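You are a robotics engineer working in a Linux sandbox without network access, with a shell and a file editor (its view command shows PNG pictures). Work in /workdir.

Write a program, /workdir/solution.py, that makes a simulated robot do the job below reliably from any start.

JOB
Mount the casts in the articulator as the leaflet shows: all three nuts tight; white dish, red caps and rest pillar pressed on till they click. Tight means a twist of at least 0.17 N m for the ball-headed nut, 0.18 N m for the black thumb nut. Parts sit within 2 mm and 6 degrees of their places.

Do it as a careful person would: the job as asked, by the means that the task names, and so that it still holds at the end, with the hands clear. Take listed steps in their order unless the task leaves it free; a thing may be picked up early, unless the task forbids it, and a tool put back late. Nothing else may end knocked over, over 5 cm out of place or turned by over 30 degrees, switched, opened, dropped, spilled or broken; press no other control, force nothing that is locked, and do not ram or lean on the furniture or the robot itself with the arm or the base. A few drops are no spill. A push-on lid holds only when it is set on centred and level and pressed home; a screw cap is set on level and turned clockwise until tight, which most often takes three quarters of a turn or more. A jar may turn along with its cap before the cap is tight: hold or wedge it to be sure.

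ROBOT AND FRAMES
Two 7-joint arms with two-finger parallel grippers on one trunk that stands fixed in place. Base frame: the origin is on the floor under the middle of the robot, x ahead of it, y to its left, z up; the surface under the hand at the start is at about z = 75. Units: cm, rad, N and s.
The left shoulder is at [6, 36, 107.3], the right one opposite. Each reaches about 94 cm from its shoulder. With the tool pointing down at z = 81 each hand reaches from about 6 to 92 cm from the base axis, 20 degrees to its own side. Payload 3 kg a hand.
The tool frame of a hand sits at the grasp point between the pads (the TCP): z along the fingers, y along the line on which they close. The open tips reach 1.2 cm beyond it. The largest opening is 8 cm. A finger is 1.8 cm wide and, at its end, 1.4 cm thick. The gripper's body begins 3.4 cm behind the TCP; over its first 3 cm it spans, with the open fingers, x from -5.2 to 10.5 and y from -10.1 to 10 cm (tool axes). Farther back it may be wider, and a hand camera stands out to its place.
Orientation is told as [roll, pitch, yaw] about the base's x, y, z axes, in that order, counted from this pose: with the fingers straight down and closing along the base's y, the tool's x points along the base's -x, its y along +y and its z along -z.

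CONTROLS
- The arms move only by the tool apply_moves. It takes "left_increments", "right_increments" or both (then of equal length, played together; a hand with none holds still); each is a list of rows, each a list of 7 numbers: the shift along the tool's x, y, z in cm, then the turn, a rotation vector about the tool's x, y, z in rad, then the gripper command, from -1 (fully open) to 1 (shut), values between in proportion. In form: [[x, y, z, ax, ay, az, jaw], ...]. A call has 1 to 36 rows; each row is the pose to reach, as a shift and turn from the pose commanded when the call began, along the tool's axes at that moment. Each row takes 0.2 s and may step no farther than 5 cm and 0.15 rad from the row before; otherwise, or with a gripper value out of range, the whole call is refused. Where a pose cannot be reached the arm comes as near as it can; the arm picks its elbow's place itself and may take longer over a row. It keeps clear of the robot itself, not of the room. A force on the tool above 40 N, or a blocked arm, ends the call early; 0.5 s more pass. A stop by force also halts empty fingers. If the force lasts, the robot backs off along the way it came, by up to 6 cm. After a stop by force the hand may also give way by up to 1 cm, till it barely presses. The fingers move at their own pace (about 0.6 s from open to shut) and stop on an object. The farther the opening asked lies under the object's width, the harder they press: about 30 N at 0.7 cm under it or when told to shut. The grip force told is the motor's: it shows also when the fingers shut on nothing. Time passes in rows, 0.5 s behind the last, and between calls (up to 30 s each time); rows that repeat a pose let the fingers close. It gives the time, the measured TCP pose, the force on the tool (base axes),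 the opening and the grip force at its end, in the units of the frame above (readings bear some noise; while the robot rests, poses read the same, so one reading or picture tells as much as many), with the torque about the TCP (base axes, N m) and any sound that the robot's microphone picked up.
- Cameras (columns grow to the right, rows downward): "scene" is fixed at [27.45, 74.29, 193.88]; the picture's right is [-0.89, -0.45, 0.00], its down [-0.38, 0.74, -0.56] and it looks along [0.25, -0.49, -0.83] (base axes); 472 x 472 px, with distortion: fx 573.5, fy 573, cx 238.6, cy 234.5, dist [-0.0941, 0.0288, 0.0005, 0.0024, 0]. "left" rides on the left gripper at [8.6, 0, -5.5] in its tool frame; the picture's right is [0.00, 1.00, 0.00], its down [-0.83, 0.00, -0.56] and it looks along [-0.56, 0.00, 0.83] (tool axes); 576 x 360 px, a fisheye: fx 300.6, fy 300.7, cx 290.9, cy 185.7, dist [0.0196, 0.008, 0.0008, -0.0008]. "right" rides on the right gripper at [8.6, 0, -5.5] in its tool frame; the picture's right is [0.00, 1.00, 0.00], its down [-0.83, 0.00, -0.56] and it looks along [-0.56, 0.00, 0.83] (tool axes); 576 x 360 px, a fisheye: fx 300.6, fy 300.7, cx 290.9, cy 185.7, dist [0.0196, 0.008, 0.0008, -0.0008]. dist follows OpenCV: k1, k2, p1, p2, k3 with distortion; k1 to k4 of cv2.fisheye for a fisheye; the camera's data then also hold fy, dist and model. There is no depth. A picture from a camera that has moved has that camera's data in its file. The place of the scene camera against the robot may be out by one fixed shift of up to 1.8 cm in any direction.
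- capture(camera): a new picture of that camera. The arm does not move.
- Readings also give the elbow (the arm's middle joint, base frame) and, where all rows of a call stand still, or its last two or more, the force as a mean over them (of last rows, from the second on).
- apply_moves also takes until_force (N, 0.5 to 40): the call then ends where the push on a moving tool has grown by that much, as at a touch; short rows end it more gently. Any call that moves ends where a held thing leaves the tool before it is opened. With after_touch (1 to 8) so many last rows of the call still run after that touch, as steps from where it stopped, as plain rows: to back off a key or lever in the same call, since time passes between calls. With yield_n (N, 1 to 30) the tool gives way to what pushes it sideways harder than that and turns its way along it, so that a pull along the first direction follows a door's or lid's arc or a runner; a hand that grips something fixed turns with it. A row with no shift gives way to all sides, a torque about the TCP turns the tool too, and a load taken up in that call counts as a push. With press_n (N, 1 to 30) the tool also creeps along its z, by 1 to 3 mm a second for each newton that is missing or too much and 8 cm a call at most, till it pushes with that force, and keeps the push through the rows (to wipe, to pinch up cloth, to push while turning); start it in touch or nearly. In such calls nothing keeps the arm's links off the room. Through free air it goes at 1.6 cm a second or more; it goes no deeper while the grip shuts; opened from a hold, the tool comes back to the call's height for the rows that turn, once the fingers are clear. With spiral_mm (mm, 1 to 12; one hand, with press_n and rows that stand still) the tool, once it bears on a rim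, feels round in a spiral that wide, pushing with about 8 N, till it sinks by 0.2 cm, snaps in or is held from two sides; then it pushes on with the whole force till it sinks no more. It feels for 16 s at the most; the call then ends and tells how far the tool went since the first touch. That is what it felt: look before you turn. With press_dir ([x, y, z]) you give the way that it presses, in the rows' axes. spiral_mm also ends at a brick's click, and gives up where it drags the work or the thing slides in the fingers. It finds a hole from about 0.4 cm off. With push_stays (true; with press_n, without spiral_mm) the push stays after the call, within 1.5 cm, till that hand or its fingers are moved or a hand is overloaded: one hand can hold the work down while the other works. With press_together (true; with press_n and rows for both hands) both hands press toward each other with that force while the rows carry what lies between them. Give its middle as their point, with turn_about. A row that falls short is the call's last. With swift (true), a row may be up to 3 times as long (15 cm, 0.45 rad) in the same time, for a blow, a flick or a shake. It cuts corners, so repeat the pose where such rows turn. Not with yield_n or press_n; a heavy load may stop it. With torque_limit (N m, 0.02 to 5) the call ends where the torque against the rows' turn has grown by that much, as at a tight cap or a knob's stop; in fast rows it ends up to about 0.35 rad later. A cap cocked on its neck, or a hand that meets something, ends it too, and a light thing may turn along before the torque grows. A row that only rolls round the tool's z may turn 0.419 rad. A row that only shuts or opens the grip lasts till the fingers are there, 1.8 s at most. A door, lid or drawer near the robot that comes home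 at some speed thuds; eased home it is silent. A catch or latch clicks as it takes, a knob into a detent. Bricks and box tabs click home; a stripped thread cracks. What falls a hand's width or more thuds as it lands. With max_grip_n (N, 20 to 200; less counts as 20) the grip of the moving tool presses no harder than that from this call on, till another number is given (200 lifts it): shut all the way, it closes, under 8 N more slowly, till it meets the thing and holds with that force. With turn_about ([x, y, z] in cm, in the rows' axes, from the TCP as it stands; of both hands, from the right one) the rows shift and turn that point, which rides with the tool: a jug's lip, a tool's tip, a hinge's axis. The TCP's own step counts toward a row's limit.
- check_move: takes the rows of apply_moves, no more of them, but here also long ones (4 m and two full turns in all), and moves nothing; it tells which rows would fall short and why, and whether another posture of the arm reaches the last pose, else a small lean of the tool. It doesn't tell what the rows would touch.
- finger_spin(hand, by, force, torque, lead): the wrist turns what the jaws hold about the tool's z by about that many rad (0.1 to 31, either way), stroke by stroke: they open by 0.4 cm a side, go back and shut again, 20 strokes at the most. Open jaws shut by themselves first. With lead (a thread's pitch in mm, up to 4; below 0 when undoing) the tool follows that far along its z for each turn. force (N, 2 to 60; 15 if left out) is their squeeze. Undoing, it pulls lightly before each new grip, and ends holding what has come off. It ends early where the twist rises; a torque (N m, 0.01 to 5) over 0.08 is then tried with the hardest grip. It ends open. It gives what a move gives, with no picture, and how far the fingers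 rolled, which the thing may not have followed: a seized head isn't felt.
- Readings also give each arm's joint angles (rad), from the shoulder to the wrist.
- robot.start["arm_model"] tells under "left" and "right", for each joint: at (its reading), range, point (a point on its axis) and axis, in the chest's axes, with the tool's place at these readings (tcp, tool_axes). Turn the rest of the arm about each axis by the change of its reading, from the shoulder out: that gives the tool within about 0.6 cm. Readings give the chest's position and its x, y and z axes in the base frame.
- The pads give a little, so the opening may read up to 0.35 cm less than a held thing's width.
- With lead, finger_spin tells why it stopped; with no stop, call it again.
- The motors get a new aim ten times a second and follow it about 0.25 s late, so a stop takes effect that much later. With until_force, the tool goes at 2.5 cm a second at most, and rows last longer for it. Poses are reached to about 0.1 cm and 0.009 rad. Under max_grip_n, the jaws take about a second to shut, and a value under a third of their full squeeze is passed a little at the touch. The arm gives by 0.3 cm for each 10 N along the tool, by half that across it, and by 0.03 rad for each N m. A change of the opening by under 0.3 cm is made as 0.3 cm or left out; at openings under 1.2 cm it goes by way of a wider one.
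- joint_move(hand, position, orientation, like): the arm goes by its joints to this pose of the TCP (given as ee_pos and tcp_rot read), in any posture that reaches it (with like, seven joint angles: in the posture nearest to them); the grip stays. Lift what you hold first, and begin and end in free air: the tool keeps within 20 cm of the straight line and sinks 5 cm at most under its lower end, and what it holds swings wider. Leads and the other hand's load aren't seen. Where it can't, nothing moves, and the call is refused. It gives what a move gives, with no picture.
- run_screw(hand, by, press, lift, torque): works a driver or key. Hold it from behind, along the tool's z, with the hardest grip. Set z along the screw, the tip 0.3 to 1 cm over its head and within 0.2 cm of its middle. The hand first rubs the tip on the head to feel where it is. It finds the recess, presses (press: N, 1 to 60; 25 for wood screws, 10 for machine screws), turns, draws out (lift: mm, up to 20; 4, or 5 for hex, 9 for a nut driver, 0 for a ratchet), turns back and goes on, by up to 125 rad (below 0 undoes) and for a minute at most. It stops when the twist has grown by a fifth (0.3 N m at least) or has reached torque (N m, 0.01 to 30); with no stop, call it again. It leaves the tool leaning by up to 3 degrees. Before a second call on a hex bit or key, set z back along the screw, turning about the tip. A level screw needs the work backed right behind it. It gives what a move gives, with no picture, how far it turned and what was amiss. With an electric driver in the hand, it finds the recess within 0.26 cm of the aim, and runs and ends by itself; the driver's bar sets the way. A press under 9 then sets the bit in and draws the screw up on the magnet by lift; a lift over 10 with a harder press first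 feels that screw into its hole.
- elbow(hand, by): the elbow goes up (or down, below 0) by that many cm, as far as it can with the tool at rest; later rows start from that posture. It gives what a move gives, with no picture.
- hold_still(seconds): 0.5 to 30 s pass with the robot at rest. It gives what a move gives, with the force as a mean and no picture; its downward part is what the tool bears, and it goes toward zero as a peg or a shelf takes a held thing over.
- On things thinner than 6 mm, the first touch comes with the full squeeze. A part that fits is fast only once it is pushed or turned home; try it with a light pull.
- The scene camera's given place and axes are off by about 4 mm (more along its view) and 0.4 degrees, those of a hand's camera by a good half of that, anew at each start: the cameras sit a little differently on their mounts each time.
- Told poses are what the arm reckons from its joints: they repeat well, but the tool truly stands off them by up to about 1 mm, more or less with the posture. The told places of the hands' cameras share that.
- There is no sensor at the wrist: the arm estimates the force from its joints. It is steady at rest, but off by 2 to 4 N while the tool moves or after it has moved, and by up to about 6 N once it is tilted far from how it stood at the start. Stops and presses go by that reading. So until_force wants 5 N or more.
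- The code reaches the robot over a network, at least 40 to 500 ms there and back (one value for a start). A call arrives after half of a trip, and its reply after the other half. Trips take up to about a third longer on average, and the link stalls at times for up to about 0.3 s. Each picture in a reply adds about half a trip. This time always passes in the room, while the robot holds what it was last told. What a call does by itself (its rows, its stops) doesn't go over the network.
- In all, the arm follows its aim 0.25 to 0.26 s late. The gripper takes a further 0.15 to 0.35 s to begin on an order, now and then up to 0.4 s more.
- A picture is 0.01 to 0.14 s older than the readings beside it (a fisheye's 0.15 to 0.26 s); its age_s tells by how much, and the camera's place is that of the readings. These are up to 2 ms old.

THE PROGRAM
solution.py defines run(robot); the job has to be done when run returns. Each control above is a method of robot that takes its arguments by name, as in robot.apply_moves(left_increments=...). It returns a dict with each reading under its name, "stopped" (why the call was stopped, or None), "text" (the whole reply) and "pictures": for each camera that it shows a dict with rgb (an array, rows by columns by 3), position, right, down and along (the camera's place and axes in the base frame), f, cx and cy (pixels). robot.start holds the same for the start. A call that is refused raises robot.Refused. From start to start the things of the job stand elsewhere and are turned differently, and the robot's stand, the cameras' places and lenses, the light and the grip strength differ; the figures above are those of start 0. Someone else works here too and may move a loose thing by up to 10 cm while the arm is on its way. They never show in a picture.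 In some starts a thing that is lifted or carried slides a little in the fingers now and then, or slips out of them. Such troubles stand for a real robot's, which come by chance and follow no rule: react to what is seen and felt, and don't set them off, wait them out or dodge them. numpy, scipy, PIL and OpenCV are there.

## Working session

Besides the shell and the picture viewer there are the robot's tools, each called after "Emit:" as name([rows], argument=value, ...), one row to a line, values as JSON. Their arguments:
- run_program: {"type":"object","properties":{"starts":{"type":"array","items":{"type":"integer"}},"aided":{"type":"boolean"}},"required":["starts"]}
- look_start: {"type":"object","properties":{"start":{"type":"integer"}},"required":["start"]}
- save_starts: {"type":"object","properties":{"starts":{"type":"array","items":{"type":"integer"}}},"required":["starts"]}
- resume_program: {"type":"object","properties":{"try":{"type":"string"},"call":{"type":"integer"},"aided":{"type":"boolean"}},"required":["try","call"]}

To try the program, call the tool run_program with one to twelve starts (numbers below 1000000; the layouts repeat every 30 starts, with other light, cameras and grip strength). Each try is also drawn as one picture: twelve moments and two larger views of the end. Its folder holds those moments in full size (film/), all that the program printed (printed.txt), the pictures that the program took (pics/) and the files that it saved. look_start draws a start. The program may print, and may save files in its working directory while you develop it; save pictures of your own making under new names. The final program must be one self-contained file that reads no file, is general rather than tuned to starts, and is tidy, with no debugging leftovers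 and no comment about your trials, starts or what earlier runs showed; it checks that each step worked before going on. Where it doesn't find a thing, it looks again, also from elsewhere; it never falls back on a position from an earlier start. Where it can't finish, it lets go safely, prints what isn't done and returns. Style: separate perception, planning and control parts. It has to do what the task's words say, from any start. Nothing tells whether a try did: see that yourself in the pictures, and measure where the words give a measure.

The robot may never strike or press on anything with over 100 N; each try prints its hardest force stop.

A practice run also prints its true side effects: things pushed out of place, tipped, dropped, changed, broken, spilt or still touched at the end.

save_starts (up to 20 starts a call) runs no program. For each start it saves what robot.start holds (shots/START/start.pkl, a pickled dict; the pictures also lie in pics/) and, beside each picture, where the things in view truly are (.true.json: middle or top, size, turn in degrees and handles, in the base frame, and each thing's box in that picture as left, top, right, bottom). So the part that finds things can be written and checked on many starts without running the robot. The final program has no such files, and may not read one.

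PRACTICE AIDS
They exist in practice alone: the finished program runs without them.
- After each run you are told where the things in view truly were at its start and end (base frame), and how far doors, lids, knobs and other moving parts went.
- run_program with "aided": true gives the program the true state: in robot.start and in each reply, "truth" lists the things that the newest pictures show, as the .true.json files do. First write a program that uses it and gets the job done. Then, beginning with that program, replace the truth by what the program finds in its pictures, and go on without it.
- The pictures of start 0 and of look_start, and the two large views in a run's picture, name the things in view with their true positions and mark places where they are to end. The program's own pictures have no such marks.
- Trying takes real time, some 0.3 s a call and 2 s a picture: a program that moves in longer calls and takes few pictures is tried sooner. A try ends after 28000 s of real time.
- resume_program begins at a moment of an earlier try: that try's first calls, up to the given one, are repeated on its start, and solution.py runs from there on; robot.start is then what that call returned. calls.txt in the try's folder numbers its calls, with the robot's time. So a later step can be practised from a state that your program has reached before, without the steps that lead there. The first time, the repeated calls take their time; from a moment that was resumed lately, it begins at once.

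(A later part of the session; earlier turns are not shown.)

```bash
cd /workdir; cat src/00_head* src/10_geometry* src/20_parts*
```

```text
"""Mounts two dental casts in an articulator, in the twelve steps of its leaflet."""

import copy
import itertools
from contextlib import suppress
from dataclasses import dataclass, field, replace
from functools import cached_property, lru_cache

import cv2
import numpy as np
from scipy import ndimage
from scipy.interpolate import CubicSpline
from scipy.linalg import block_diag
from scipy.spatial import ConvexHull, KDTree
from scipy.spatial.transform import Rotation


# =============================================================================
# Geometry. Lengths are in cm; a pose is a 4 x 4 matrix.
# =============================================================================

UP = np.array([0.0, 0.0, 1.0])
DOWN = np.diag([-1.0, 1.0, -1.0])       # tool axes with the fingers straight down
DEG = np.pi / 180


def unit(v):
    v = np.asarray(v, float)
    return v / (np.linalg.norm(v, axis=-1, keepdims=True) + 1e-12)


def turn(vector):
    return Rotation.from_rotvec(np.asarray(vector, float)).as_matrix()


def turn_of(matrix):
    return Rotation.from_matrix(matrix[:3, :3]).as_rotvec()


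def about_z(angle):
    c, s = np.cos(angle), np.sin(angle)
    return np.array([[c, -s, 0], [s, c, 0], [0, 0, 1.0]])


def about_y(angle):
    c, s = np.cos(angle), np.sin(angle)
    return np.array([[c, 0, s], [0, 1.0, 0], [-s, 0, c]])


def pose_at(position, axes=None):
    pose = np.eye(4)
    pose[:3, 3] = position
    if axes is not None:
        pose[:3, :3] = axes
    return pose


def inverse(pose):
    return pose_at(-pose[:3, :3].T @ pose[:3, 3], pose[:3, :3].T)


def apply(pose, points):
    return np.asarray(points, float) @ pose[:3, :3].T + pose[:3, 3]


def shifted(pose, shift):
    return pose_at(pose[:3, 3] + shift, pose[:3, :3])


def turned_about(pose, axes, point):
    """The pose after the rotation `axes` about a point of the room."""
    return pose_at(point + axes @ (pose[:3, 3] - point), axes @ pose[:3, :3])


def turn_between(a, b):
    """The shortest rotation that takes direction a to direction b."""
    axis = np.cross(a, b)
    sine = np.linalg.norm(axis)
    if sine < 1e-9:
        return np.eye(3) if np.dot(a, b) > 0 else turn(np.pi * unit(np.cross(a, [0.6, 0.7, 0.1])))
    return turn(axis / sine * np.arctan2(sine, np.dot(a, b)))


def wrap(angle, period=2 * np.pi):
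    return (angle + period / 2) % period - period / 2


def yaw_of(pose):
    return np.arctan2(pose[1, 0] - pose[0, 1], pose[0, 0] + pose[1, 1])


def tilt_of(pose):
    return np.arccos(np.clip(pose[2, 2], -1, 1))


def gap_between(a, b):
    """Distance and angle between two poses."""
    return np.linalg.norm(a[:3, 3] - b[:3, 3]), np.linalg.norm(turn_of(a[:3, :3].T @ b[:3, :3]))


def blend(a, b, share):
    spin = turn_of(a[:3, :3].T @ b[:3, :3])
    return pose_at(a[:3, 3] + share * (b[:3, 3] - a[:3, 3]), a[:3, :3] @ turn(share * spin))


def tool_pose(position, yaw=0.0, pitch=0.0):
    """A tool that points down; with a pitch above 0 its camera side is raised."""
    return pose_at(position, about_z(yaw) @ about_y(pitch) @ DOWN)


def rectangle(half_x, half_y, x=0.0, y=0.0):
    return np.array([[-1, -1], [1, -1], [1, 1], [-1, 1]]) * [half_x, half_y] + [x, y]


def circle(radius, x=0.0, y=0.0, sides=24):
    angle = np.arange(sides) * 2 * np.pi / sides
    return radius * np.stack([np.cos(angle), np.sin(angle)], 1) + [x, y]


def mirrored(half):
    """A whole outline from its half at x > 0."""
    half = np.asarray(half, float)
    return np.vstack([half, half[::-1] * [-1, 1]])


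def at_height(outline, z):
    return np.column_stack([outline, np.full(len(outline), z)])


class Solids:
    """A union of convex bodies, each given by its corner points."""

    def __init__(self, bodies):
        planes = [np.unique(ConvexHull(b).equations.round(5), axis=0) for b in bodies]
        self.planes = np.vstack(planes).astype(np.float32)
        self.first = np.cumsum([0] + [len(p) for p in planes[:-1]])

    def _heights(self, points):
        return np.asarray(points, np.float32) @ self.planes[:, :3].T + self.planes[:, 3]

    def distance(self, points):
        """Never more than the true distance of each point; below 0 inside."""
        return np.maximum.reduceat(self._heights(points), self.first, axis=1).min(1)

    def hide(self, points, eye, shrink=0.02):
        """Which of the points a body hides from the eye."""
        near, far = self._heights(points) + shrink, self._heights(eye) + shrink
        with np.errstate(divide='ignore', invalid='ignore'):
            cut = near / (near - far)
        enter = np.maximum.reduceat(np.where(near > 0, np.where(far > 0, 2, cut), 0), self.first, axis=1)
        leave = np.minimum.reduceat(np.where((near <= 0) & (far > 0), cut, 1), self.first, axis=1)
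        return (enter < leave).any(1)


class Shape:
    """A part's form: convex bodies, their colours, and sample points on the edges that a picture shows of it."""

    def __init__(self, spacing=0.2):
        self.spacing, self.paint = spacing, ()
        self.bodies, self.paints, self.flanks, self.balls = [], [], [], []
        self.points, self.tangents = np.zeros((0, 3)), np.zeros((0, 3))
        self.faces = np.zeros((0, 2, 3))    # normals on both sides of an edge that shows only as an outline; else zero

    def painted(self, *colours):
        """Sets the colours of the bodies that follow; none for a surface that mirrors the room."""
        self.paint = colours
        return self

    def _sample(self, points, tangents, faces=0.0):
        self.points = np.vstack([self.points, points])
        self.tangents = np.vstack([self.tangents, unit(np.broadcast_to(tangents, np.shape(points)))])
        self.faces = np.vstack([self.faces, np.broadcast_to(faces, (len(points), 2, 3))])

    def _steps(self, length, margin=0.0):
        count = max(1, int((length - 2 * margin) / self.spacing + 0.377))
        return (margin + (np.arange(count) + 0.5) / count * (length - 2 * margin)) / length

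    def line(self, a, b):
        a, b = np.asarray(a, float), np.asarray(b, float)
        length = np.linalg.norm(b - a)
        self._sample(a + self._steps(length, min(0.06, length / 4))[:, None] * (b - a), b - a)
        return self

    def loop(self, outline, z):
        corners = at_height(outline, z)
        for a, b in zip(corners, np.roll(corners, -1, 0)):
            self.line(a, b)
        return self

    def curve(self, outline, z):
        corners = at_height(outline, z)
        self._sample(corners[1:-1], corners[2:] - corners[:-2])
        return self

    def ring(self, radius, z, x=0.0, y=0.0, faint=None):
        """A round edge. For a faint one, give how far the normals of the faces below and above it point upward."""
        angle = 2 * np.pi * self._steps(2 * np.pi * radius)
        out = np.stack([np.cos(angle), np.sin(angle), 0 * angle], 1)
        faces = np.stack([np.cos(rise) * out + np.sin(rise) * UP for rise in faint], 1) if faint else 0.0
        self._sample(radius * out + [x, y, z], np.cross(UP, out), faces)
        return self

    def body(self, outline, low, high, top=None):
        self.bodies.append(np.vstack([at_height(outline, low), at_height(outline if top is None else top, high)]))
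        self.paints.append(self.paint)
        return self

    def prism(self, outline, low, high, top=None):
        """A convex body with all its edges; `top` is the upper outline where it tapers."""
        top = outline if top is None else top
        for a, b in zip(at_height(outline, low), at_height(top, high)):
            self.line(a, b)
        return self.body(outline, low, high, top).loop(outline, low).loop(top, high)

    def round(self, radius, low, high, x=0.0, y=0.0, top=None, rims=(True, True)):
        """A cylinder or, with the upper radius `top`, a cone."""
        top = radius if top is None else top
        for drawn, r, z in zip(rims, (radius, top), (low, high)):
            if drawn:
                self.ring(r, z, x, y)
        for share in self._steps(high - low, min(0.05, (high - low) / 4)):
            self.flanks.append([x, y, low + share * (high - low), radius + share * (top - radius),
                                (top - radius) / (high - low)])
        return self.body(circle(radius, x, y), low, high, circle(top, x, y))

    def ball(self, radius, z):
        self.balls.append((np.array([0, 0, z]), radius))
        rings = [at_height(circle(radius * np.cos(a), sides=10), z + radius * np.sin(a))
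                 for a in np.radians([-75, -45, -15, 15, 45, 75])]
        self.bodies.append(np.vstack(rings))
        self.paints.append(self.paint)
        return self

    def add(self, other, pose):
        """Takes in another shape that stands upright at this pose."""
        self._sample(apply(pose, other.points), other.tangents @ pose[:3, :3].T, other.faces @ pose[:3, :3].T)
        self.bodies += [apply(pose, body) for body in other.bodies]
        self.paints += other.paints
        self.flanks += [[*apply(pose, flank[:3]), *flank[3:]] for flank in other.flanks]
        self.balls += [(apply(pose, centre), radius) for centre, radius in other.balls]
        return self

    @cached_property
    def solids(self):
        return Solids(self.bodies)

    @cached_property
    def corners(self):
        return np.vstack(self.bodies)

    @cached_property
    def middle(self):
        return (self.corners.min(0) + self.corners.max(0)) / 2

    @cached_property
    def radius(self):
        return np.linalg.norm(self.corners - self.middle, axis=1).max()

    @cached_property
    def filling(self):
        """Points spread evenly through the bodies."""
        low, high = self.corners.min(0), self.corners.max(0)
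        points = np.random.default_rng(0).uniform(low, high, (6000, 3))
        return points[self.solids.distance(points) < 0]

    @cached_property
    def skin(self):
        """Points on the surface, about 0.4 cm apart."""
        low, high = self.corners.min(0) + 0.01, self.corners.max(0) - 0.01
        grid = np.stack(np.meshgrid(*(np.linspace(a, b, int((b - a) / 0.1) + 2) for a, b in zip(low, high))), -1).reshape(-1, 3)
        depth = np.concatenate([self.solids.distance(chunk) for chunk in np.array_split(grid, len(grid) // 20000 + 1)])
        shallow = (depth < 0) & (depth > -0.11)
        points = np.vstack([self.corners, grid[shallow][np.argsort(-depth[shallow])]])
        return points[np.unique(np.floor(points / 0.45), axis=0, return_index=True)[1]]

    @cached_property
    def centroid(self):
        hulls = [ConvexHull(body) for body in self.bodies]
        return np.average([hull.points[hull.vertices].mean(0) for hull in hulls], 0, [hull.volume for hull in hulls])

    def edges_from(self, eye):
        """Points and tangents of all sharp edges and of the round bodies' outlines as seen from the eye."""
        shows = np.einsum('nfk,nk->nf', self.faces, eye - self.points).prod(1) <= 0
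        points, tangents = [self.points[shows]], [self.tangents[shows]]
        if self.flanks:
            x, y, z, radius, slope = np.array(self.flanks).T
            bearing = np.arctan2(eye[1] - y, eye[0] - x)
            cosine = (radius + slope * (eye[2] - z)) / (np.hypot(eye[0] - x, eye[1] - y) + 1e-9)
            real = np.abs(cosine) < 0.98
            for side in (-1, 1):
                angle = bearing + side * np.arccos(np.clip(cosine, -1, 1))
                c, s = np.cos(angle), np.sin(angle)
                points.append(np.stack([x + radius * c, y + radius * s, z], 1)[real])
                tangents.append(unit(np.stack([slope * c, slope * s, 1 + 0 * c], 1))[real])
        for centre, radius in self.balls:
            view, share = unit(eye - centre), radius / np.linalg.norm(eye - centre)
            out = at_height(circle(1.0, sides=20), 0) @ turn_between(UP, view).T
            points.append(centre + radius * (share * view + np.sqrt(1 - share ** 2) * out))
            tangents.append(np.cross(view, out))
        return np.vstack(points), np.vstack(tangents)


# =============================================================================
# The parts. Each has its origin in the middle of its underside, as mounted:
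# z up, y toward the articulator's hinge.
# =============================================================================

HINGE_X, HINGE_Y, NOSE_Y = 4.6, 5.6, -6.2
PALE = ('white', 'metal')
CAST_BASE = mirrored([(0.6, -3.15), (1.6, -2.75), (2.52, -1.72), (2.9, -0.15), (2.9, 2.2), (2.5, 2.55)])
ARCH = [(0.0, -1.82), (0.85, -1.56), (1.48, -0.93), (1.89, -0.12), (2.12, 0.75), (2.23, 1.64), (2.26, 2.54)]


def arch(offset, count):
    """Points of the dental arch's middle line, moved outward by the offset."""
    knots = np.vstack([np.array(ARCH[:0:-1]) * [-1, 1], ARCH])
    line = CubicSpline(np.linspace(0, 1, len(knots)), knots)
    share = np.linspace(0, 1, count)
    return line(share) + offset * unit(line(share, 1))[:, ::-1] * [1, -1]


def with_arch(shape, inner, outer, low, high):
    inside, outside = arch(inner, 9), arch(outer, 9)
    for k in range(8):
        shape.body(np.vstack([inside[k:k + 2], outside[k:k + 2]]), low, high)
    return shape


def with_key(shape, low, half=0.7):
    return shape.prism(rectangle(half, half), low, low + 0.62, rectangle(0.54, 0.54))


def lower_frame():
    half = [(1.8, -7.78), (3.3, -1.0), (3.3, 3.92), (5.8, 3.92), (6.22, 4.1), (6.4, 4.52), (6.4, 6.71),
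            (6.22, 7.13), (5.8, 7.31)]
    shape = Shape().painted('dark').loop(mirrored(half), 0.3).loop(mirrored(half), 1.55)
    shape.body(mirrored(half[:3]), 0.0, 1.55).body(mirrored(half[3:]), 0.0, 1.55)
    for x in (-HINGE_X, HINGE_X):
        shape.prism(rectangle(1.2, 1.2, x, HINGE_Y), 1.55, 3.1).loop(rectangle(0.62, 0.62, x, HINGE_Y), 3.1)
    shape.painted().prism(rectangle(0.65, 0.65), 1.55, 2.22, rectangle(0.545, 0.545))
    return shape.round(0.42, 1.55, 2.22, 0, NOSE_Y)


def dish():
    return Shape(0.12).painted(*PALE).round(1.4, 0, 1.4).ring(1.24, 1.4).ring(0.45, 0)


def post():
    shape = Shape().prism(rectangle(0.57, 0.57), 0, 1.4).prism(rectangle(0.8, 0.8), 1.4, 6.9)
    return shape.painted(*PALE).body(rectangle(0.8, 0.8), 6.85, 6.9).round(0.39, 6.9, 8.6)


def brace():
    shape = Shape().painted('dark').prism(rectangle(5.83, 1.0), 0, 0.78)
    return shape.ring(0.545, 0.78, HINGE_X).ring(0.545, 0.78, -HINGE_X)


def ball_nut():
    shape = Shape(0.12).painted('brass').round(1.23, 0, 1.02).ring(0.42, 0)
    return shape.painted().round(0.29, 1.02, 2.0, rims=(True, False)).ball(0.526, 2.357)


def plate(colour):
    return with_key(Shape().painted(colour).round(2.6, 0, 1.0), 1.0)


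def yellow_cast():
    shape = Shape().painted('yellow').round(2.5, 0.0, 1.27, rims=(True, False)).prism(CAST_BASE, 1.27, 2.11)
    return with_arch(shape, -0.5, 0.5, 2.11, 3.7)


def wax_bite():
    shape = with_arch(Shape().painted('red'), -0.683, 0.683, 0.0, 1.1)
    for side in (-1, 1):
        wall = arch(side * 0.683, 49)
        shape.curve(wall, 0.0).curve(wall, 1.1).curve(arch(side * 0.477, 49), 1.1)
        for end in wall[[0, -1]]:
            shape.line([*end, 0.0], [*end, 1.1])
    return shape


def blue_cast():
    shape = with_arch(Shape().painted('teal'), -0.5, 0.5, 0.0, 1.58).prism(CAST_BASE, 1.58, 2.43)
    return with_key(shape.painted(*PALE).round(2.5, 2.43, 3.75), 3.75, 0.72)


def upper_frame():
    half = [(1.51, -7.4), (1.51, 4.27), (5.9, 4.27), (5.9, 6.9)]
    shape = Shape().painted(*PALE).loop(mirrored(half), 0.0).loop(mirrored(half), 1.0).loop(rectangle(0.75, 0.75), 1.0)
    shape.body(mirrored(half[:2]), 0.0, 1.0).body(mirrored(half[2:]), 0.0, 1.0).painted()
    for x in (-HINGE_X, HINGE_X):
        shape.round(0.845, 1.0, 1.45, x, HINGE_Y).ring(0.6, 1.45, x, HINGE_Y)
    return shape.round(0.8, 1.0, 2.0, 0, NOSE_Y).ring(0.37, 2.0, 0, NOSE_Y).round(0.4, 1.0, 1.66, 0, HINGE_Y)


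def pin():
    return Shape(0.15).round(0.33, 0, 11.1, rims=(False, False)).painted('dark').round(0.68, 11.1, 12.5)


def thumb_nut():
    return Shape(0.12).painted('dark').round(1.475, 0, 1.28).ring(0.31, 1.28)


def cap():
    shape = Shape(0.12).painted('red').round(1.12, 0, 1.09, rims=(True, False)).ring(0.88, 0)
    return shape.round(1.12, 1.09, 1.4, top=0.91, rims=(False, True)).ring(1.12, 1.09, faint=(0, 0.6))


def pillar():
    shape = Shape(0.12).painted(*PALE, 'mirror').round(0.69, 0, 2.98, rims=(True, False)).ring(0.53, 0)
    shape.painted('dark').round(0.735, 2.98, 3.55, rims=(True, False)).ring(0.735, 3.55, faint=(0, 0.64))
    return shape.round(0.735, 3.55, 3.88, top=0.49, rims=(False, False)).ring(0.49, 3.88, faint=(0.64, np.pi / 2))


@dataclass(frozen=True)
class Grip:
    """Where the pads may hold a part: the point between them, and the ways they close (none: all round)."""
    point: tuple
    width: float
    bearings: tuple = ()


TILT_STEP = 2.5 * DEG
TILTS = np.arange(144) * TILT_STEP


@dataclass(frozen=True, eq=False)
class Kind:
    name: str
    shape: Shape
    colours: tuple              # by which it is looked for
    grips: tuple
    symmetry: int = 1           # equal positions in a turn about z; 0 for a round part
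    reversible: bool = False    # fits either way up
    slender: bool = False       # stands only in a holder
    squeeze: float = 200.0      # the hardest grip that it is given
    plain_top: float = 0.0      # radius of an even top face, where only that tells it from its hollow underside

    def laid(self, tilt, bearing):
        """The part's pose on the level z = 0, tilted about the line on which pads of this bearing close."""
        axes = about_y(tilt) @ about_z(-np.pi / 2 - bearing)
        points = self.shape.corners @ axes.T
        return pose_at(-np.append((axes @ self.shape.middle)[:2], points[:, 2].min()), axes)

    @lru_cache(None)
    def settling(self, bearing):
        """For each of the TILTS, the number of the tilt at which the part comes to rest when let go; -1 if in doubt."""
        heights = [apply(self.laid(tilt, bearing), self.shape.centroid)[2] for tilt in TILTS]
        numbers = np.arange(len(TILTS))
        ends = (numbers + np.argmin([np.roll(heights, 1), heights, np.roll(heights, -1)], 0) - 1) % len(TILTS)
        for _ in range(7):
            ends = ends[ends]
        firm = (np.roll(ends, 4) == numbers) & (np.roll(ends, -4) == numbers)
        return np.where(firm[ends] | (ends == 0), ends, -1)

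    @cached_property
    def rests(self):
        """The poses in which the part lies stable, the upright one first."""
        bearing = (self.grips[0].bearings or (0.0,))[0]
        limit = 91 if self.reversible else 360 if self.symmetry == 1 else 181
        return [self.laid(TILTS[k], bearing) for k in np.unique(self.settling(bearing)) if k >= 0 and TILTS[k] < limit * DEG]


ACROSS, LENGTHWISE = (0.0, np.pi), (np.pi / 2, -np.pi / 2)

LOWER = Kind('lower frame', lower_frame(), ('dark',), (Grip((0, 1.6, 1.0), 6.6, ACROSS),))
DISH = Kind('white dish', dish(), PALE, tuple(Grip((0, 0, z), 2.8) for z in (0.8, 1.05, 0.4)), 0)
POST = Kind('post', post(), PALE, (Grip((0, 0, 6.0), 1.6, ACROSS + LENGTHWISE),), 4, slender=True)
BRACE = Kind('brace', brace(), ('dark',), (Grip((0, 0, 0.4), 2.0, LENGTHWISE),), 2, reversible=True)
NUT = Kind('ball-headed nut', ball_nut(), ('brass',), (Grip((0, 0, 0.55), 2.46), Grip((0, 0, 0.8), 2.46)), 0)
BLUE_PLATE = Kind('blue plate', plate('blue'), ('blue',), (Grip((0, 0, 0.55), 5.2),), 4)
YELLOW_CAST = Kind('yellow cast', yellow_cast(), ('yellow',), (Grip((0, 0.7, 1.7), 5.8, ACROSS),))
WAX = Kind('wax bite', wax_bite(), ('red',), (Grip((0, 1.4, 0.6), 5.8, ACROSS),), squeeze=20.0)
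BLUE_CAST = Kind('blue cast', blue_cast(), PALE, (Grip((0, 0.7, 2.1), 5.8, ACROSS), Grip((0, 0, 3.2), 5.0)))
ORANGE_PLATE = Kind('orange plate', plate('orange').painted().round(0.29, 1.62, 2.85), ('orange',),
                    (Grip((0, 0, 0.55), 5.2),), 4)
UPPER = Kind('upper frame', upper_frame(), PALE, (Grip((0, 1.9, 0.55), 3.0, ACROSS),))
PIN = Kind('pin', pin(), ('dark',), (Grip((0, 0, 11.8), 1.36),), 0, slender=True)
THUMB_NUT = Kind('thumb nut', thumb_nut(), ('dark',), (Grip((0, 0, 0.7), 2.95), Grip((0, 0, 0.95), 2.95)), 0, reversible=True)
CAP = Kind('red cap', cap(), ('red',), tuple(Grip((0, 0, z), 2.25) for z in (0.65, 0.9, 0.35)), 0, plain_top=0.66)
PILLAR = Kind('rest pillar', pillar(), PALE + ('dark',), (Grip((0, 0, 2.9), 1.38), Grip((0, 0, 2.2), 1.38)), 0)


@dataclass(frozen=True)
class Step:
    """The mounting of one part."""
    kind: Kind
    place: tuple            # of its origin, in the lower frame's axes
    entry: float            # how far over that place it meets its seat
    seat: Kind = LOWER      # the part that guides it
    clicks: bool = False
    twist: float = 0.0      # N m from which it is tight, if it is screwed down


SIDES = (-HINGE_X, HINGE_X)
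LEAFLET = (
    Step(DISH, (0, NOSE_Y, 1.6), 0.7, clicks=True),
    *(Step(POST, (x, HINGE_Y, 1.7), 1.5) for x in SIDES),
    Step(BRACE, (0, HINGE_Y, 8.58), 1.75),
    *(Step(NUT, (x, HINGE_Y, 9.38), 0.87, POST, twist=0.17) for x in SIDES),
    Step(BLUE_PLATE, (0, 0, 1.6), 0.7),
    Step(YELLOW_CAST, (0, 0, 2.6), 0.62, BLUE_PLATE),
    Step(WAX, (0, -0.5, 5.87), 0.55, YELLOW_CAST),
    Step(BLUE_CAST, (0, 0, 6.53), 0.6, WAX),
    Step(ORANGE_PLATE, (0, 0, 10.25), 0.7, BLUE_CAST),
    Step(UPPER, (0, 0, 11.3), 2.0),
    Step(PIN, (0, NOSE_Y, 2.82), 10.6, UPPER),
    Step(THUMB_NUT, (0, 0, 12.32), 0.63, UPPER, twist=0.18),
    *(Step(CAP, (x, HINGE_Y, 12.33), 0.55, UPPER, clicks=True) for x in SIDES),
    Step(PILLAR, (0, HINGE_Y, 12.32), 0.75, UPPER, clicks=True),
)


# The robot's hand, in the tool's axes.

FINGERTIP = 1.2         # how far the fingers reach beyond the TCP
PALM_ROWS = 12          # rows of a hand camera's picture that its own palm fills


def finger_bodies(opening):
    """The fingers as convex bodies."""
    bodies = []
    for side in (-1, 1):
        def band(inner, outer, half_x):
            return rectangle(half_x, (outer - inner) / 2, 0, side * (opening + inner + outer) / 2)
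        pad, wrist = band(0, 1.5, 0.9), band(1.2, 3.2, 1.1)
        for (lower, low), (upper, high) in (((pad, 1.22), (pad, -0.55)), ((band(0.8, 1.6, 0.92), -0.3), (wrist, -2.3)),
                                            ((wrist, -2.3), (wrist, -3.6))):
            bodies.append(np.vstack([at_height(lower, low), at_height(upper, high)]))
    return bodies


@lru_cache(16)
def finger_marks(opening):
    """Those edges of the pads that the hand's own camera sees well."""
    shape = Shape(0.1).body(rectangle(0.1, 0.1), -9.0, -8.9)
    x, near, far = 0.735, -0.566, 1.14
    for a, b in (((x, 0.1, near), (x, 1.076, near)), ((x, 0.1, far), (x, 1.566, far)), ((x, 1.076, near), (x, 1.076, far)),
                 ((-x, 0.1, near), (-x, 0.876, near)), ((x, 1.566, far), (x, 1.566, 0)),
                 ((-x, -0.02, near), (-x, -0.02, 0.034)), ((-x, -0.02, far), (-x, -0.02, 0.64)),
                 ((-x, -0.02, far), (-0.25, -0.02, far)), ((0.25, -0.02, far), (x, -0.02, far))):
        for side in (-1, 1):
            shape.line(*((np.array(p) + [0, opening / 2, 0]) * [1, side, 1] for p in (a, b)))
    return shape
```

```bash
cd /workdir; cat src/50_kinematics* src/55_plan*
```

```text
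# =============================================================================
# Planning: what an arm reaches, and where its hand has room
# =============================================================================

class Kinematics:
    """An arm's joints, and the elbow-up posture in which it reaches a pose."""

    FLANGE, WRIST_OFFSET = 21.0, 8.8    # from the TCP back to the wrist's level, and from there aside to the wrist
    STRETCH = (22.5, 70.3)              # usable distances from shoulder to wrist

    def __init__(self, start, name):
        model = start['arm_model'][name]
        chest = pose_at(start['chest position'], np.array(start['chest axes']).T)
        self.side = 1 if name == 'left' else -1
        self.home = np.array(model['at'])
        self.limits = np.array(model['range'])
        self.pivots = apply(chest, model['point'])
        self.axes = unit(np.array(model['axis']) @ chest[:3, :3].T)
        self.tool = chest @ pose_at(model['tcp'], Rotation.from_matrix(np.array(model['tool_axes']).T).as_matrix())
        self.shoulder = self.pivots[0]

    def forward(self, joints):
        """The tool's pose, and a point and the direction of each joint's axis."""
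        spins = turn(self.axes * (joints - self.home)[:, None])
        axes, shift = np.eye(3), np.zeros(3)
        pivots, directions = np.empty((7, 3)), np.empty((7, 3))
        for k in range(7):
            pivots[k], directions[k] = axes @ self.pivots[k] + shift, axes @ self.axes[k]
            axes = axes @ spins[k]
            shift = pivots[k] - axes @ self.pivots[k]
        return pose_at(shift, axes) @ self.tool, pivots, directions

    def estimate(self, tools):
        """For many poses at once: about how far the arm stretches, and the angle of its last joint."""
        along = tools[..., :3, 2]
        behind = tools[..., :3, 3] - self.FLANGE * along - self.shoulder
        forearm = unit(behind * [1, 1, 0]) - 0.4 * UP
        aside = unit(forearm - (forearm * along).sum(-1, keepdims=True) * along)
        twist = self.side * np.arctan2(-(aside * tools[..., :3, 1]).sum(-1), -(aside * tools[..., :3, 0]).sum(-1))
        middle = self.limits[6].mean()
        return np.linalg.norm(behind - self.WRIST_OFFSET * aside, axis=-1), middle + wrap(twist - middle)

    def strain(self, tools):
        """How awkward each pose is for the arm; infinite where it is out of reach."""
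        stretch, twist = self.estimate(tools)
        spare = np.minimum(twist - self.limits[6, 0], self.limits[6, 1] - twist)
        strain = (np.maximum(stretch - 65, 0) / 3) ** 2 + (np.maximum(28 - stretch, 0) / 4) ** 2 + np.maximum(0.8 - spare, 0)
        reached = ((stretch > self.STRETCH[0] - 3) & (stretch < self.STRETCH[1]) & (spare > 0.15)
                   & (self.side * tools[..., 1, 3] > -21))
        return np.where(reached, strain, np.inf)

    def eased(self, pose):
        """The pose, moved toward the shoulder or away from it where the arm would be overstretched or cramped."""
        stretch = self.estimate(pose)[0]
        outward = unit((apply(pose, [0, 0, -self.FLANGE]) - self.shoulder) * [1, 1, 0])
        return shifted(pose, (np.clip(stretch, *self.STRETCH) - stretch) * outward)

    def _error(self, joints, pose):
        """How far the tool is from the pose, and how each joint moves it."""
        tool, pivots, directions = self.forward(joints)
        error = np.concatenate([(pose[:3, 3] - tool[:3, 3]) / 40, turn_of(pose[:3, :3] @ tool[:3, :3].T)])
        return error, np.hstack([np.cross(directions, tool[:3, 3] - pivots) / 40, directions]).T

    def drift(self, joints, poses):
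        """The joint angles through which the arm goes when it follows the poses: it moves its joints as little as it can."""
        path, last = [joints], self.forward(joints)[0]
        for pose in poses:
            distance, angle = gap_between(last, pose)
            count = int(max(distance / 3, angle / 0.15)) + 1
            for k in range(count):
                error, jacobian = self._error(path[-1], blend(last, pose, (k + 1) / count))
                path.append(path[-1] + jacobian.T @ np.linalg.solve(jacobian @ jacobian.T + 1e-4 * np.eye(6), error))
            last = pose

    def swing(self, joints, way, count):
        """Postures, a small step apart, in which the elbow swings round one way while the tool stays where it is."""
        pose, path, direction = self.forward(joints)[0], [joints], None
        for _ in range(count):
            error, jacobian = self._error(path[-1], pose)
            free = np.linalg.svd(jacobian)[2][-1]
            direction = free * np.sign(way * free[2] if direction is None else free @ direction)
            path.append(path[-1] + 0.15 * direction + np.linalg.pinv(jacobian) @ error)
        return path[1:]

    def posture(self, pose):
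        """Joint angles for the pose, well inside their ranges and with the elbow up, or None."""
        behind = apply(pose, [0, 0, -self.FLANGE]) - self.shoulder
        joints = np.array([-self.side * np.arctan2(behind[1], behind[0]), 0.4, 0.0, 2.0, 0.0, 0.7, self.estimate(pose)[1]])
        stiffness = np.diag([1e-4, 1e-4, 2e-2, 1e-4, 2e-3, 1e-4, 1e-4])
        for _ in range(40):
            error, jacobian = self._error(joints, pose)
            if np.linalg.norm(error) < 3e-3:
                return joints
            step = np.linalg.solve(jacobian.T @ jacobian + stiffness, jacobian.T @ error)
            joints += step * min(1.0, 0.6 / np.abs(step).max())
            joints = np.clip(joints, np.maximum(self.limits[:, 0] + 0.1, [-9, -9, -0.5, 0.7, -1.6, -9, -9]),
                             np.minimum(self.limits[:, 1] - [0.1, 0.1, 0.1, 0.03, 0.1, 0.1, 0.1], [9, 9, 0.5, 9, 1.6, 9, 9]))
        return None


@lru_cache(64)
def hand_model(opening):
    """The fingers and the rest of the hand as solids, and points on both with the room that each needs."""
    def box(x, y, z):
        return np.array(list(itertools.product(x, y, z)))
    fingers = finger_bodies(opening)
    rest = [box((-2.3, 2.3), (-10.1, 10.1), (-3.5, -10)), box((-5.2, -2), (-1.8, 1.8), (-4.3, -8.2)),
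            np.vstack([box((7.8, 10.6), (-2, 2), (-4.9, -8.5)), box((2, 3), (-2, 2), (-8, -11))]),
            np.vstack([at_height(circle(radius, sides=8), z) for radius, z in ((4.8, -10), (7.0, -15), (7.0, -28))])]
    points = np.vstack([body + share * (np.roll(body, 1, 0) - body) for body in fingers + rest for share in (0, 0.5)])
    return Solids(fingers), Solids(rest), points, np.where(points[:, 2] > -3.4, 0.08, 0.45)


class Obstacles:
    """The desk, and points on everything that stands on it, each with the room to be left round it."""

    def __init__(self, desk, clouds):
        self.desk = desk
        self.points = np.vstack([np.zeros((0, 3))] + [points for points, _ in clouds])
        self.slack = np.concatenate([[]] + [np.full(len(points), slack) for points, slack in clouds])

    def admit(self, tool, opening, margin=0.0, load=None):
        """Whether the hand, and the shape that it holds at a pose in the tool's axes, touch nothing."""
        fingers, rest, points, room = hand_model(round(float(opening), 1))
        if (self.desk.furniture.distance(apply(tool, points)) - room).min() < margin:
            return False
        local = apply(inverse(tool), self.points)
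        near = (np.abs(local[:, :2]).max(1) < 12.5 + margin) & (local[:, 2] < 2 + margin)
        low = near & (np.abs(local[:, 0]) < 2 + margin)
        high = near & (local[:, 2] < margin - 2)
        if low.any() and (fingers.distance(local[low]) - self.slack[low]).min() < margin:
            return False
        if high.any() and (rest.distance(local[high]) - self.slack[high]).min() < margin + 0.3:
            return False
        return load is None or self.admit_part(load[0], tool @ load[1], margin)

    def admit_part(self, shape, pose, margin):
        if self.desk.furniture.distance(apply(pose, shape.corners)).min() < margin:
            return False
        local = apply(inverse(pose), self.points)
        near = np.linalg.norm(local - shape.middle, axis=1) < shape.radius + margin + 1
        return not near.any() or (shape.solids.distance(local[near]) - self.slack[near]).min() > margin

    def admit_descent(self, tool, opening):
        """Whether the hand can come down to the pose, and leave it upward."""
        return all(self.admit(raised(tool, lift), opening) for lift in (0, 1.3, 2.6, 4, 6))

    def admit_arm(self, kinematics, tool):
        """Whether the arm reaches the pose with its elbow and wrist clear of the wall."""
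        joints = kinematics.posture(tool)
        return joints is not None and kinematics.forward(joints)[1][3:6, 1].min() > self.desk.right + 10

    def off_wall(self, tool):
        """The pose, moved away from the wall where the hand would come too near to it."""
        lowest = apply(tool, hand_model(8.0)[2])[:, 1].min()
        return shifted(tool, [0, max(0.0, self.desk.right + 2.5 - lowest), 0])

    def trouble(self, kinematics, path):
        """How near a path of joint angles comes to the wall, the trunk and the joints' ends, and how askew it ends."""
        pivots = np.array([kinematics.forward(joints)[1] for joints in path])
        elbow, wrist = pivots[:, 3], pivots[:, 5]
        wall = np.maximum(self.desk.right + np.maximum(15.5 - elbow[:, 1], 10 - wrist[:, 1]), 0)
        trunk = np.maximum(26 - np.hypot(elbow[:, 0], elbow[:, 1]), 0)
        spare = np.minimum(path - kinematics.limits[:, 0], kinematics.limits[:, 1] - path)[:, [0, 1, 2, 4, 5, 6]].min(1)
        reach = unit(wrist[-1] - kinematics.shoulder)
        upper_arm = elbow[-1] - kinematics.shoulder
        askew = np.arctan2(upper_arm @ unit(np.cross(UP, reach)), upper_arm @ unit(UP - reach[2] * reach))
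        return (2 * wall.max() + 0.5 * trunk.max() + 10 * max(0.2 - spare.min(), 0) + (askew / 0.4) ** 2
                + max(abs(path[-1, 2]) - 0.8, 0))


def better_posture(kinematics, joints, poses, obstacles):
    """Postures through which the elbow should swing before the arm follows the poses; none if all is well."""
    best = (obstacles.trouble(kinematics, kinematics.drift(joints, poses)[1:]) - 1.2, [])
    for way in (-1, 1) if best[0] > 0 else ():
        swing = kinematics.swing(joints, way, 24)
        for k in range(1, len(swing), 2):
            path = np.vstack([swing[1:k + 1], kinematics.drift(swing[k], poses)])
            trouble = obstacles.trouble(kinematics, path) + 0.02 * k
            if trouble < best[0]:
                best = (trouble, swing[k::-4][::-1])
            elif trouble > best[0] + 6:
                break
    return best[1]


def raised(tool, lift):
    """The tool moved upward within the plane of its pads."""
    return shifted(tool, lift * unit(UP - tool[2, 1] * tool[:3, 1]))


def sweep_to(kinematics, start, twist, goal):
    """Poses on the straight way from the start, with the last joint at `twist`, to the goal, turning as that joint can."""
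    spin = yaw_of(goal[:3, :3] @ start[:3, :3].T)
    wanted = kinematics.side * (kinematics.estimate(goal)[1] - twist)
    spin += 2 * np.pi * np.round((wanted - spin) / (2 * np.pi))
    unspun = pose_at(goal[:3, 3], about_z(-spin) @ goal[:3, :3])
    distance, lean = gap_between(start, unspun)
    shares = np.linspace(0, 1, int(max(distance / 2.5, (abs(spin) + lean) / 0.13)) + 2)
    return [pose_at(pose[:3, 3], about_z(share * spin) @ pose[:3, :3])
            for share, pose in zip(shares, (blend(start, unspun, share) for share in shares))]


def route(kinematics, start, twist, goal, obstacles, opening, load=None):
    """That way, led round the wall and over the obstacles; a load is carried lower than an empty hand."""
    poses = sweep_to(kinematics, start, twist, goal)
    poses[1:-1] = [obstacles.off_wall(kinematics.eased(pose)) for pose in poses[1:-1]]

    def lift_at(pose):
        inland = min(np.linalg.norm((pose - end)[:2, 3]) for end in (start, goal))
        depths = {0.0, min(inland // 1.5 * 0.75, 1.5 if load else 3.0)}
        return next((lift for lift in range(36)
                     if all(obstacles.admit(shifted(pose, UP * (lift - depth)), opening, 0.7, load) for depth in depths)), 0)
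    lifts = [lift_at(pose) for pose in poses]
    heights = ndimage.maximum_filter1d([pose[2, 3] + lift if lift else 0.0 for pose, lift in zip(poses, lifts)], 3)
    heights = np.minimum(np.maximum.accumulate(heights), np.maximum.accumulate(heights[::-1])[::-1])
    return [shifted(pose, UP * max(0, z - pose[2, 3])) for pose, z in zip(poses, heights)] + [goal]


# =============================================================================
# Planning: grasps, and the moves that bring a part to its place
# =============================================================================

HOLDER = Shape().body(rectangle(1.1, 1.1), 0, 2.8)
RELEASE_SPARE = 0.9         # how far the fingers open to let go
PRESS_GIVE = 0.25           # how far a part may slide up between the pads while it is pressed home
FIRST_TURN = 3.5            # rad by which a nut is turned before it is let go for the first time
EASY = 7.0                  # a way that costs more is worth a stop on the table


def obstacles_of(scene, without=None):
    clouds = [(apply(part.pose, part.kind.shape.skin), 0.4 if part in scene.loose else 0.08) for part in scene.others(without)]
    return Obstacles(scene.desk, clouds + [(apply(pose, HOLDER.skin), 0.1) for pose in scene.holders])


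@dataclass
class Grasps:
    """Many grasps of one kind of part: the tool's poses in the part's axes, how they come about, how poor each hold is."""
    tools: np.ndarray
    widths: np.ndarray
    pitches: np.ndarray
    bearings: np.ndarray
    costs: np.ndarray


PAD_POINTS = ((0, 0.3), (0, 0.6), (0, 0.8), (0, 0.92), (0.3, 0.7), (-0.3, 0.7), (0.5, 0.92), (-0.5, 0.92))
PITCHES = np.arange(-24, 24) * 7.5 * DEG
YAWS = np.arange(24) * 15 * DEG


@lru_cache(None)
def grasps_of(kind):
    rows = []
    for rank, grip in enumerate(kind.grips):
        for pitch, (x, z) in itertools.product(PITCHES, PAD_POINTS):
            tool = tool_pose([0, 0, 0], np.pi / 2, pitch) @ pose_at([-x, 0, -z])
            for bearing in grip.bearings or YAWS:
                cost = 0.5 * rank + z + 4 * abs(x)
                rows.append((pose_at(grip.point, about_z(bearing)) @ tool, grip.width, pitch, bearing, cost))
    return Grasps(*map(np.array, zip(*rows)))


def fits_in_hand(kind, grasp, width):
    """Whether the hand touches the part with its pads alone."""
    fingers, rest, _, _ = hand_model(round(width + 0.5, 1))
    local = apply(inverse(grasp), kind.shape.skin)
    return fingers.distance(local).min() > 0 and rest.distance(local).min() > 0.3


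def effort(arm, tools):
    """How much each tool pose is to be avoided, for its slant and for the arm's sake."""
    roll, lean = np.arcsin(np.abs(tools[..., 2, 1]).clip(0, 1)), np.arccos((-tools[..., 2, 2]).clip(-1, 1))
    corners = np.array([[0, 0, 1.2], [10.6, 0, -4.9], [-5.2, 0, -4.3], [0, 10.1, -3.5], [0, -10.1, -3.5]])
    heights = tools[..., 2, :3] @ corners.T + tools[..., 2, 3, None]
    heights[..., 0] -= 0.9 * np.abs(tools[..., 2, 0])
    cost = (lean / (25 * DEG)) ** 2 + (roll / (8 * DEG)) ** 2 + arm.kinematics.strain(tools)
    return np.where((lean < 56 * DEG) & (heights.min(-1) > TABLE_Z), cost, np.inf)


def equivalents(kind, pose):
    """All the poses in which the part looks and fits the same."""
    yaws = np.arange(kind.symmetry) * 2 * np.pi / kind.symmetry if kind.symmetry else YAWS
    return np.array([pose @ pose_at([0, 0, 0], about_z(yaw)) for yaw in yaws])


@lru_cache(None)
def outcomes(kind, bearing):
    """For each tilt at which the part may be let go: the tilt at which it comes to rest, and the risk on the way."""
    ends, count = kind.settling(bearing), len(TILTS)
    risks = np.full(count, np.inf)
    for k, end in enumerate(ends):
        fall = abs(wrap(TILTS[k] - TILTS[end]))
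        doubt = int(max(3, 0.6 * fall / TILT_STEP))
        if end >= 0 and fall < 40 * DEG and ends[k - doubt] == ends[(k + doubt) % count] == end:
            risks[k] = (fall / (8 * DEG)) ** 2
    return wrap(TILTS[ends]), risks


def free_spots(scene, part):
    """Plain, level places with room for the part and a hand, and how much each is to be avoided."""
    desk, size = scene.desk, min(part.kind.shape.radius, 7.5)
    spots = np.stack(np.meshgrid(np.arange(desk.front, desk.front + 45, 1.5), np.arange(desk.right + 14, desk.left, 1.5)), -1)
    spots = spots[(desk.room(spots) > size + 4) & (np.abs(desk.inside_mats(spots)) > size + 1.2)]
    things = [apply(other.pose, other.kind.shape.skin[::3]) for other in scene.others(part)]
    things += [apply(pose, HOLDER.corners) for pose in scene.holders]
    gap = KDTree(np.vstack(things)[:, :2]).query(spots)[0] - size
    plain = KDTree(desk.rough).query(spots)[0] - size
    away = KDTree(apply(scene.site, LOWER.shape.skin)[:, :2]).query(spots)[0] - size
    costs = (0.6 * np.maximum(6 - gap, 0) + 3 * np.maximum(1.5 - plain, 0) + 0.6 * np.maximum(11 - away, 0)
             + 0.03 * np.linalg.norm(spots - part.middle[:2], axis=1) + 0.03 * away)
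    usable = (gap > 2.5) & (away > 5)
    return spots[usable], costs[usable]


@dataclass
class Move:
    """One arm takes a part by a grasp and brings it to a target."""
    arm: object
    grasp: np.ndarray           # the tool's pose in the part's axes
    width: float
    opening: float              # with which the fingers come down
    target: np.ndarray          # the part's pose when it is let go
    settled: np.ndarray = None  # its pose after that, if this is only a stop on the way


class Planner:
    """Chooses how to move one part: straight to its place if a grasp allows that, else to where one will."""

    def __init__(self, arms, scene, part, shunned=()):
        self.arms, self.scene, self.part, self.kind, self.shunned = arms, scene, part, part.kind, shunned
        self.grasps = grasps_of(part.kind)
        self.obstacles = obstacles_of(scene, without=part)
        self.known = {}

    def pick_costs(self, arm):
        tools = self.part.pose @ self.grasps.tools
        costs = self.grasps.costs + effort(arm, tools) + 0.3 * arm.parked
        for name, axes in self.shunned:
            costs += 4.0 * (name == arm.name) * (np.abs(np.einsum('nij,ij->nj', tools[:, :3, :3], axes)).min(1) > 0.95)
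        return costs

    def feasible(self, arm, tool, opening):
        key = (arm.name, round(opening, 1), tool[:3].round(2).tobytes())
            self.known[key] = self.obstacles.admit_descent(tool, opening) and self.obstacles.admit_arm(arm.kinematics, tool)

    def pick_opening(self, arm, number):
        """The widest opening with which this grasp can be taken, or None."""
        key = (arm.name, number)
            grasp, width = self.grasps.tools[number], self.grasps.widths[number]
            openings, tool = [min(8.0, width + spare) for spare in (1.8, 1.2, 0.7)], self.part.pose @ grasp
            good = self.feasible(arm, tool, openings[-1]) and fits_in_hand(self.kind, grasp, width)
            self.known[key] = next(o for o in openings if self.feasible(arm, tool, o)) if good else None

    def move_for(self, arm, number, target, settled=None):
        grasp, width, opening = self.grasps.tools[number], self.grasps.widths[number], self.pick_opening(arm, number)
        if opening and self.feasible(arm, target @ grasp, min(8.0, width + RELEASE_SPARE)):
            return Move(arm, grasp, width, opening, target, settled)
        return None

    def cheapest_first(self, costs, limit=np.inf):
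        """Goes through the arms' tables of costs together, and yields an arm and a place in its table."""
        table = np.array(costs)
        for flat in np.argsort(table, axis=None)[:(table < limit).sum()]:
            k, *index = np.unravel_index(flat, table.shape)
            yield self.arms[k], *index

    def can_pick(self):
        options = self.cheapest_first([self.pick_costs(arm) for arm in self.arms], EASY)
        return any(self.pick_opening(arm, number) for arm, number in options)

    def direct(self, place, screwed=False, limit=np.inf):
        """The easiest move straight to the place. A part that is screwed is held along its axis."""
        goals, costs = equivalents(self.kind, place), []
        numbers = np.flatnonzero(self.grasps.tools[:, 2, 2] < (-0.999 if screwed else -0.55))
        tools = goals[:, None] @ self.grasps.tools[numbers]
        for arm in self.arms:
            if screwed:
                low, high = arm.kinematics.limits[6]
                twist = arm.kinematics.estimate(tools)[1] - arm.side * FIRST_TURN / 2
                turned = 4 * np.maximum(np.abs(twist - (low + high) / 2) - 0.6, 0)
            else:
                turned = 0.8 * (1 + tools[..., :3, 0] @ self.scene.frame.pose[:3, 1])
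            costs.append(self.pick_costs(arm)[numbers] + 2 * effort(arm, tools) + turned)
        moves = (self.move_for(arm, numbers[k], goals[goal]) for arm, goal, k in self.cheapest_first(costs, limit))
        return next(filter(None, moves), None)

    def stopover(self):
        """The easiest move to a free spot on which the part comes to rest upright, or from which it can be turned upright."""
        grasps, kind = self.grasps, self.kind
        pitches = PITCHES[np.abs(PITCHES) < 56 * DEG]
        tilts = np.round((pitches[:, None] - grasps.pitches) / TILT_STEP).astype(int) % len(TILTS)
        rests, risks = np.zeros(tilts.shape), np.zeros(tilts.shape)
        for bearing in np.unique(grasps.bearings):
            same = grasps.bearings == bearing
            rests[:, same], risks[:, same] = (table[tilts[:, same]] for table in outcomes(kind, bearing))
        tipped = np.abs(rests)
        left = np.where(tipped > 0.5, 0, np.inf) if kind.slender else np.where(tipped < 0.1, 0, 4 + 7 * tipped)
        shared = (pitches[:, None] / (25 * DEG)) ** 2 + risks + left
        spots, hopeless = free_spots(self.scene, self.part), set()
        for arm, row, number in self.cheapest_first([self.pick_costs(arm) + shared for arm in self.arms]):
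            sort = (arm.name, row, tilts[row, number], grasps.costs[number])
            if sort not in hopeless and self.pick_opening(arm, number):
                released, settled = (kind.laid(tilt, grasps.bearings[number])
                                     for tilt in (TILTS[tilts[row, number]], rests[row, number]))
                moves = (self.move_for(arm, number, spot @ released, spot @ settled)
                         for spot in self.landings(arm, number, released, settled, *spots))
                move = next(filter(None, moves), None)
                if move:
                    return move
                hopeless.add(sort)
        return None

    def landings(self, arm, number, released, settled, spots, spot_costs):
        """The best spots and turns for setting the part down with this grasp."""
        grasp, yaws = self.grasps.tools[number], YAWS[::2]
        costs = spot_costs + 2 * effort(arm, np.array([tool_pose([x, y, MAT_Z + 2]) for x, y in spots]))
        best = np.argsort(costs)[:60:4]
        poses = np.array([pose_at([*spot, self.scene.desk.level(spot)], about_z(yaw)) for spot in spots[best] for yaw in yaws])
        tools = poses @ released @ grasp
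        twisting = arm.kinematics.estimate(tools)[1] - arm.kinematics.estimate(self.part.pose @ grasp)[1]
        costs = np.repeat(costs[best], len(yaws)) + effort(arm, tools) + 0.2 * np.abs(twisting)
        if self.kind.symmetry == 1:
            costs += 1 - (poses @ settled)[:, :3, 1] @ self.scene.site[:3, 1]
        if abs(settled[2, 2]) < 0.9 and not self.kind.slender:
            righting = poses @ tool_pose(1.6 * UP, np.arctan2(settled[1, 2], settled[0, 2]), 45 * DEG)
            costs += effort(arm, righting) + [4.0 * (not self.obstacles.admit(tool, 3.0, 0.3)) for tool in righting]
        return poses[np.argsort(costs)[:min(12, np.isfinite(costs).sum())]]

    def toward(self, place, screwed, stops):
        """The next move toward the place, after so many stops on the way; or None."""
        limit = np.inf if self.kind.slender else EASY * (1 + 0.3 * stops)
        return self.direct(place, screwed, limit) or self.stopover() or self.direct(place, screwed)


def part_that_blocks(arms, scene, part, plan):
    """A loose part without which the plan for this part would succeed, or None."""
    for other in sorted(scene.loose, key=lambda other: np.linalg.norm(other.middle - part.middle))[:4]:
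        without = replace(scene, loose=[each for each in scene.loose if each is not other])
        if other is not part and not other.in_holder and plan(Planner(arms, without, part)):
            return other
    return None


def crowding(parts, pose):
    """Those of the parts that lie too near to a lower frame at this pose."""
    outline = Solids([body * [1, 1, 100] - 50 * UP for body in LOWER.shape.bodies[:2]])
    return [part for part in parts if outline.distance(apply(inverse(pose) @ part.pose, part.kind.shape.corners)).min() < 2.6]


def choose_site(arms, scene):
    """Where the lower frame should stand for both arms to work on it: where it is, if that will do."""
    desk, now = scene.desk, scene.frame.pose
    xs, ys = np.arange(desk.front + 10, max(now[0, 3], 50), 1.0), np.arange(-16, 17, 1.0)
    yaws = {yaw_of(now), -np.pi / 2} if abs(wrap(yaw_of(now) + np.pi / 2)) < 0.6 else {-np.pi / 2}
    sites = [now] + [pose_at([x, y, TABLE_Z], about_z(yaw)) for x, y, yaw in itertools.product(xs, ys, yaws)]
    probes = [pose_at(place, about_z(np.pi / 2) @ DOWN) for place in ((-HINGE_X, HINGE_Y, 12), (HINGE_X, HINGE_Y, 12), (0, NOSE_Y, 4))]
    costs = sum(arm.kinematics.strain(np.array(sites) @ probe) for arm in arms for probe in probes)
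    costs = costs + [0.1 * gap_between(site, now)[0] + 2.0 * (site is not now) for site in sites]
    best = (np.inf, now)
    for k in np.argsort(costs)[:np.isfinite(costs).sum()]:
        if costs[k] >= best[0]:
            break
        outline = apply(sites[k], LOWER.shape.corners[:24])
        if sites[k] is now or (desk.inside_mats(outline).max() < -1.2 and desk.room(outline).min() > 2.5):
            best = min(best, (costs[k] + 1.5 * len(crowding(scene.loose, sites[k])), sites[k]), key=lambda option: option[0])
    return best[1]


def part_in_the_way(arms, scene):
    """A loose part that lies on the frame's site, or so near that the growing articulator would shut it in; or None."""
    crowded = crowding(scene.loose, scene.site)
    if scene.site is not scene.frame.pose:
        crowded += crowding(scene.loose, scene.frame.pose)
    for part in scene.loose:
        if part not in crowded and np.linalg.norm(part.middle - scene.site[:3, 3]) < 20:
            last = max(k for k, step in enumerate(LEAFLET) if step.kind is part.kind)
            built = [Part(step.kind, pose_at(step.place)) for step in LEAFLET[:last]]
            if not Planner(arms, Scene(scene.desk, Part(LOWER, scene.site), [part], built), part).can_pick():
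                crowded.append(part)
    return min((part for part in crowded if not part.in_holder), key=lambda part: -part.kind.shape.radius, default=None)


def sight_lines(arm, point, distance):
    """Tool poses from which the hand's camera sees the point from this distance, and the slant of each sight."""
    poses, slants = [], []
    for yaw, pitch, slant in itertools.product(YAWS, np.array([-30, -15, 0, 15, 30, 45]) * DEG, (-0.2, 0.0, 0.15)):
        tool = tool_pose([0, 0, 0], yaw, pitch)
        poses.append(shifted(tool, point - apply(tool @ arm.mount, distance * np.array([0, np.sin(slant), np.cos(slant)]))))
        slants.append(slant)
    return np.array(poses), np.array(slants)


def viewpoints(arm, scene, part, last, farther=0.0):
    """Two tool poses that show the part from different sides; the second one is turned much like `last`."""
    shape = part.kind.shape
    point = apply(part.pose, [0, 0, shape.corners[:, 2].max() - 2.5]) if part.in_holder else part.middle
    poses, slants = sight_lines(arm, point, 12.5 + farther + (2.0 if part.in_holder else shape.radius))
    sights = unit((poses @ arm.mount)[:, :3, 3] - point)
    base = 0.6 * effort(arm, poses) + 3 * np.abs(slants) + 30 * (sights[:, 2] - 0.83) ** 2
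    twists = arm.kinematics.estimate(poses)[1]
    obstacles, chosen = obstacles_of(scene), []
    screens = [other for other in scene.others(part) if np.linalg.norm(other.middle - point) < 22]
    probes = apply(part.pose, shape.filling[:20])
    for _ in range(2):
        costs = base + 1.5 * np.abs(twists - arm.kinematics.estimate(poses[chosen[-1]] if chosen else last)[1])
        for k in chosen:
            costs = costs + 15 * np.maximum(0.62 - np.linalg.norm(sights - sights[k], axis=1), 0)
        best = (np.inf, None)
        for k in np.argsort(costs)[:np.isfinite(costs).sum()]:
            if costs[k] >= best[0]:
                break
            if obstacles.admit(poses[k], 8.0, 0.8) and obstacles.admit_arm(arm.kinematics, poses[k]):
                eye = (poses[k] @ arm.mount)[:3, 3]
                hidden = sum(other.kind.shape.solids.hide(apply(inverse(other.pose), probes), apply(inverse(other.pose), eye)).mean()
                             for other in screens)
                best = min(best, (costs[k] + 10 * hidden, k))
        if best[1] is not None:
            chosen.append(best[1])
    return [poses[k] for k in chosen[::-1]]
```

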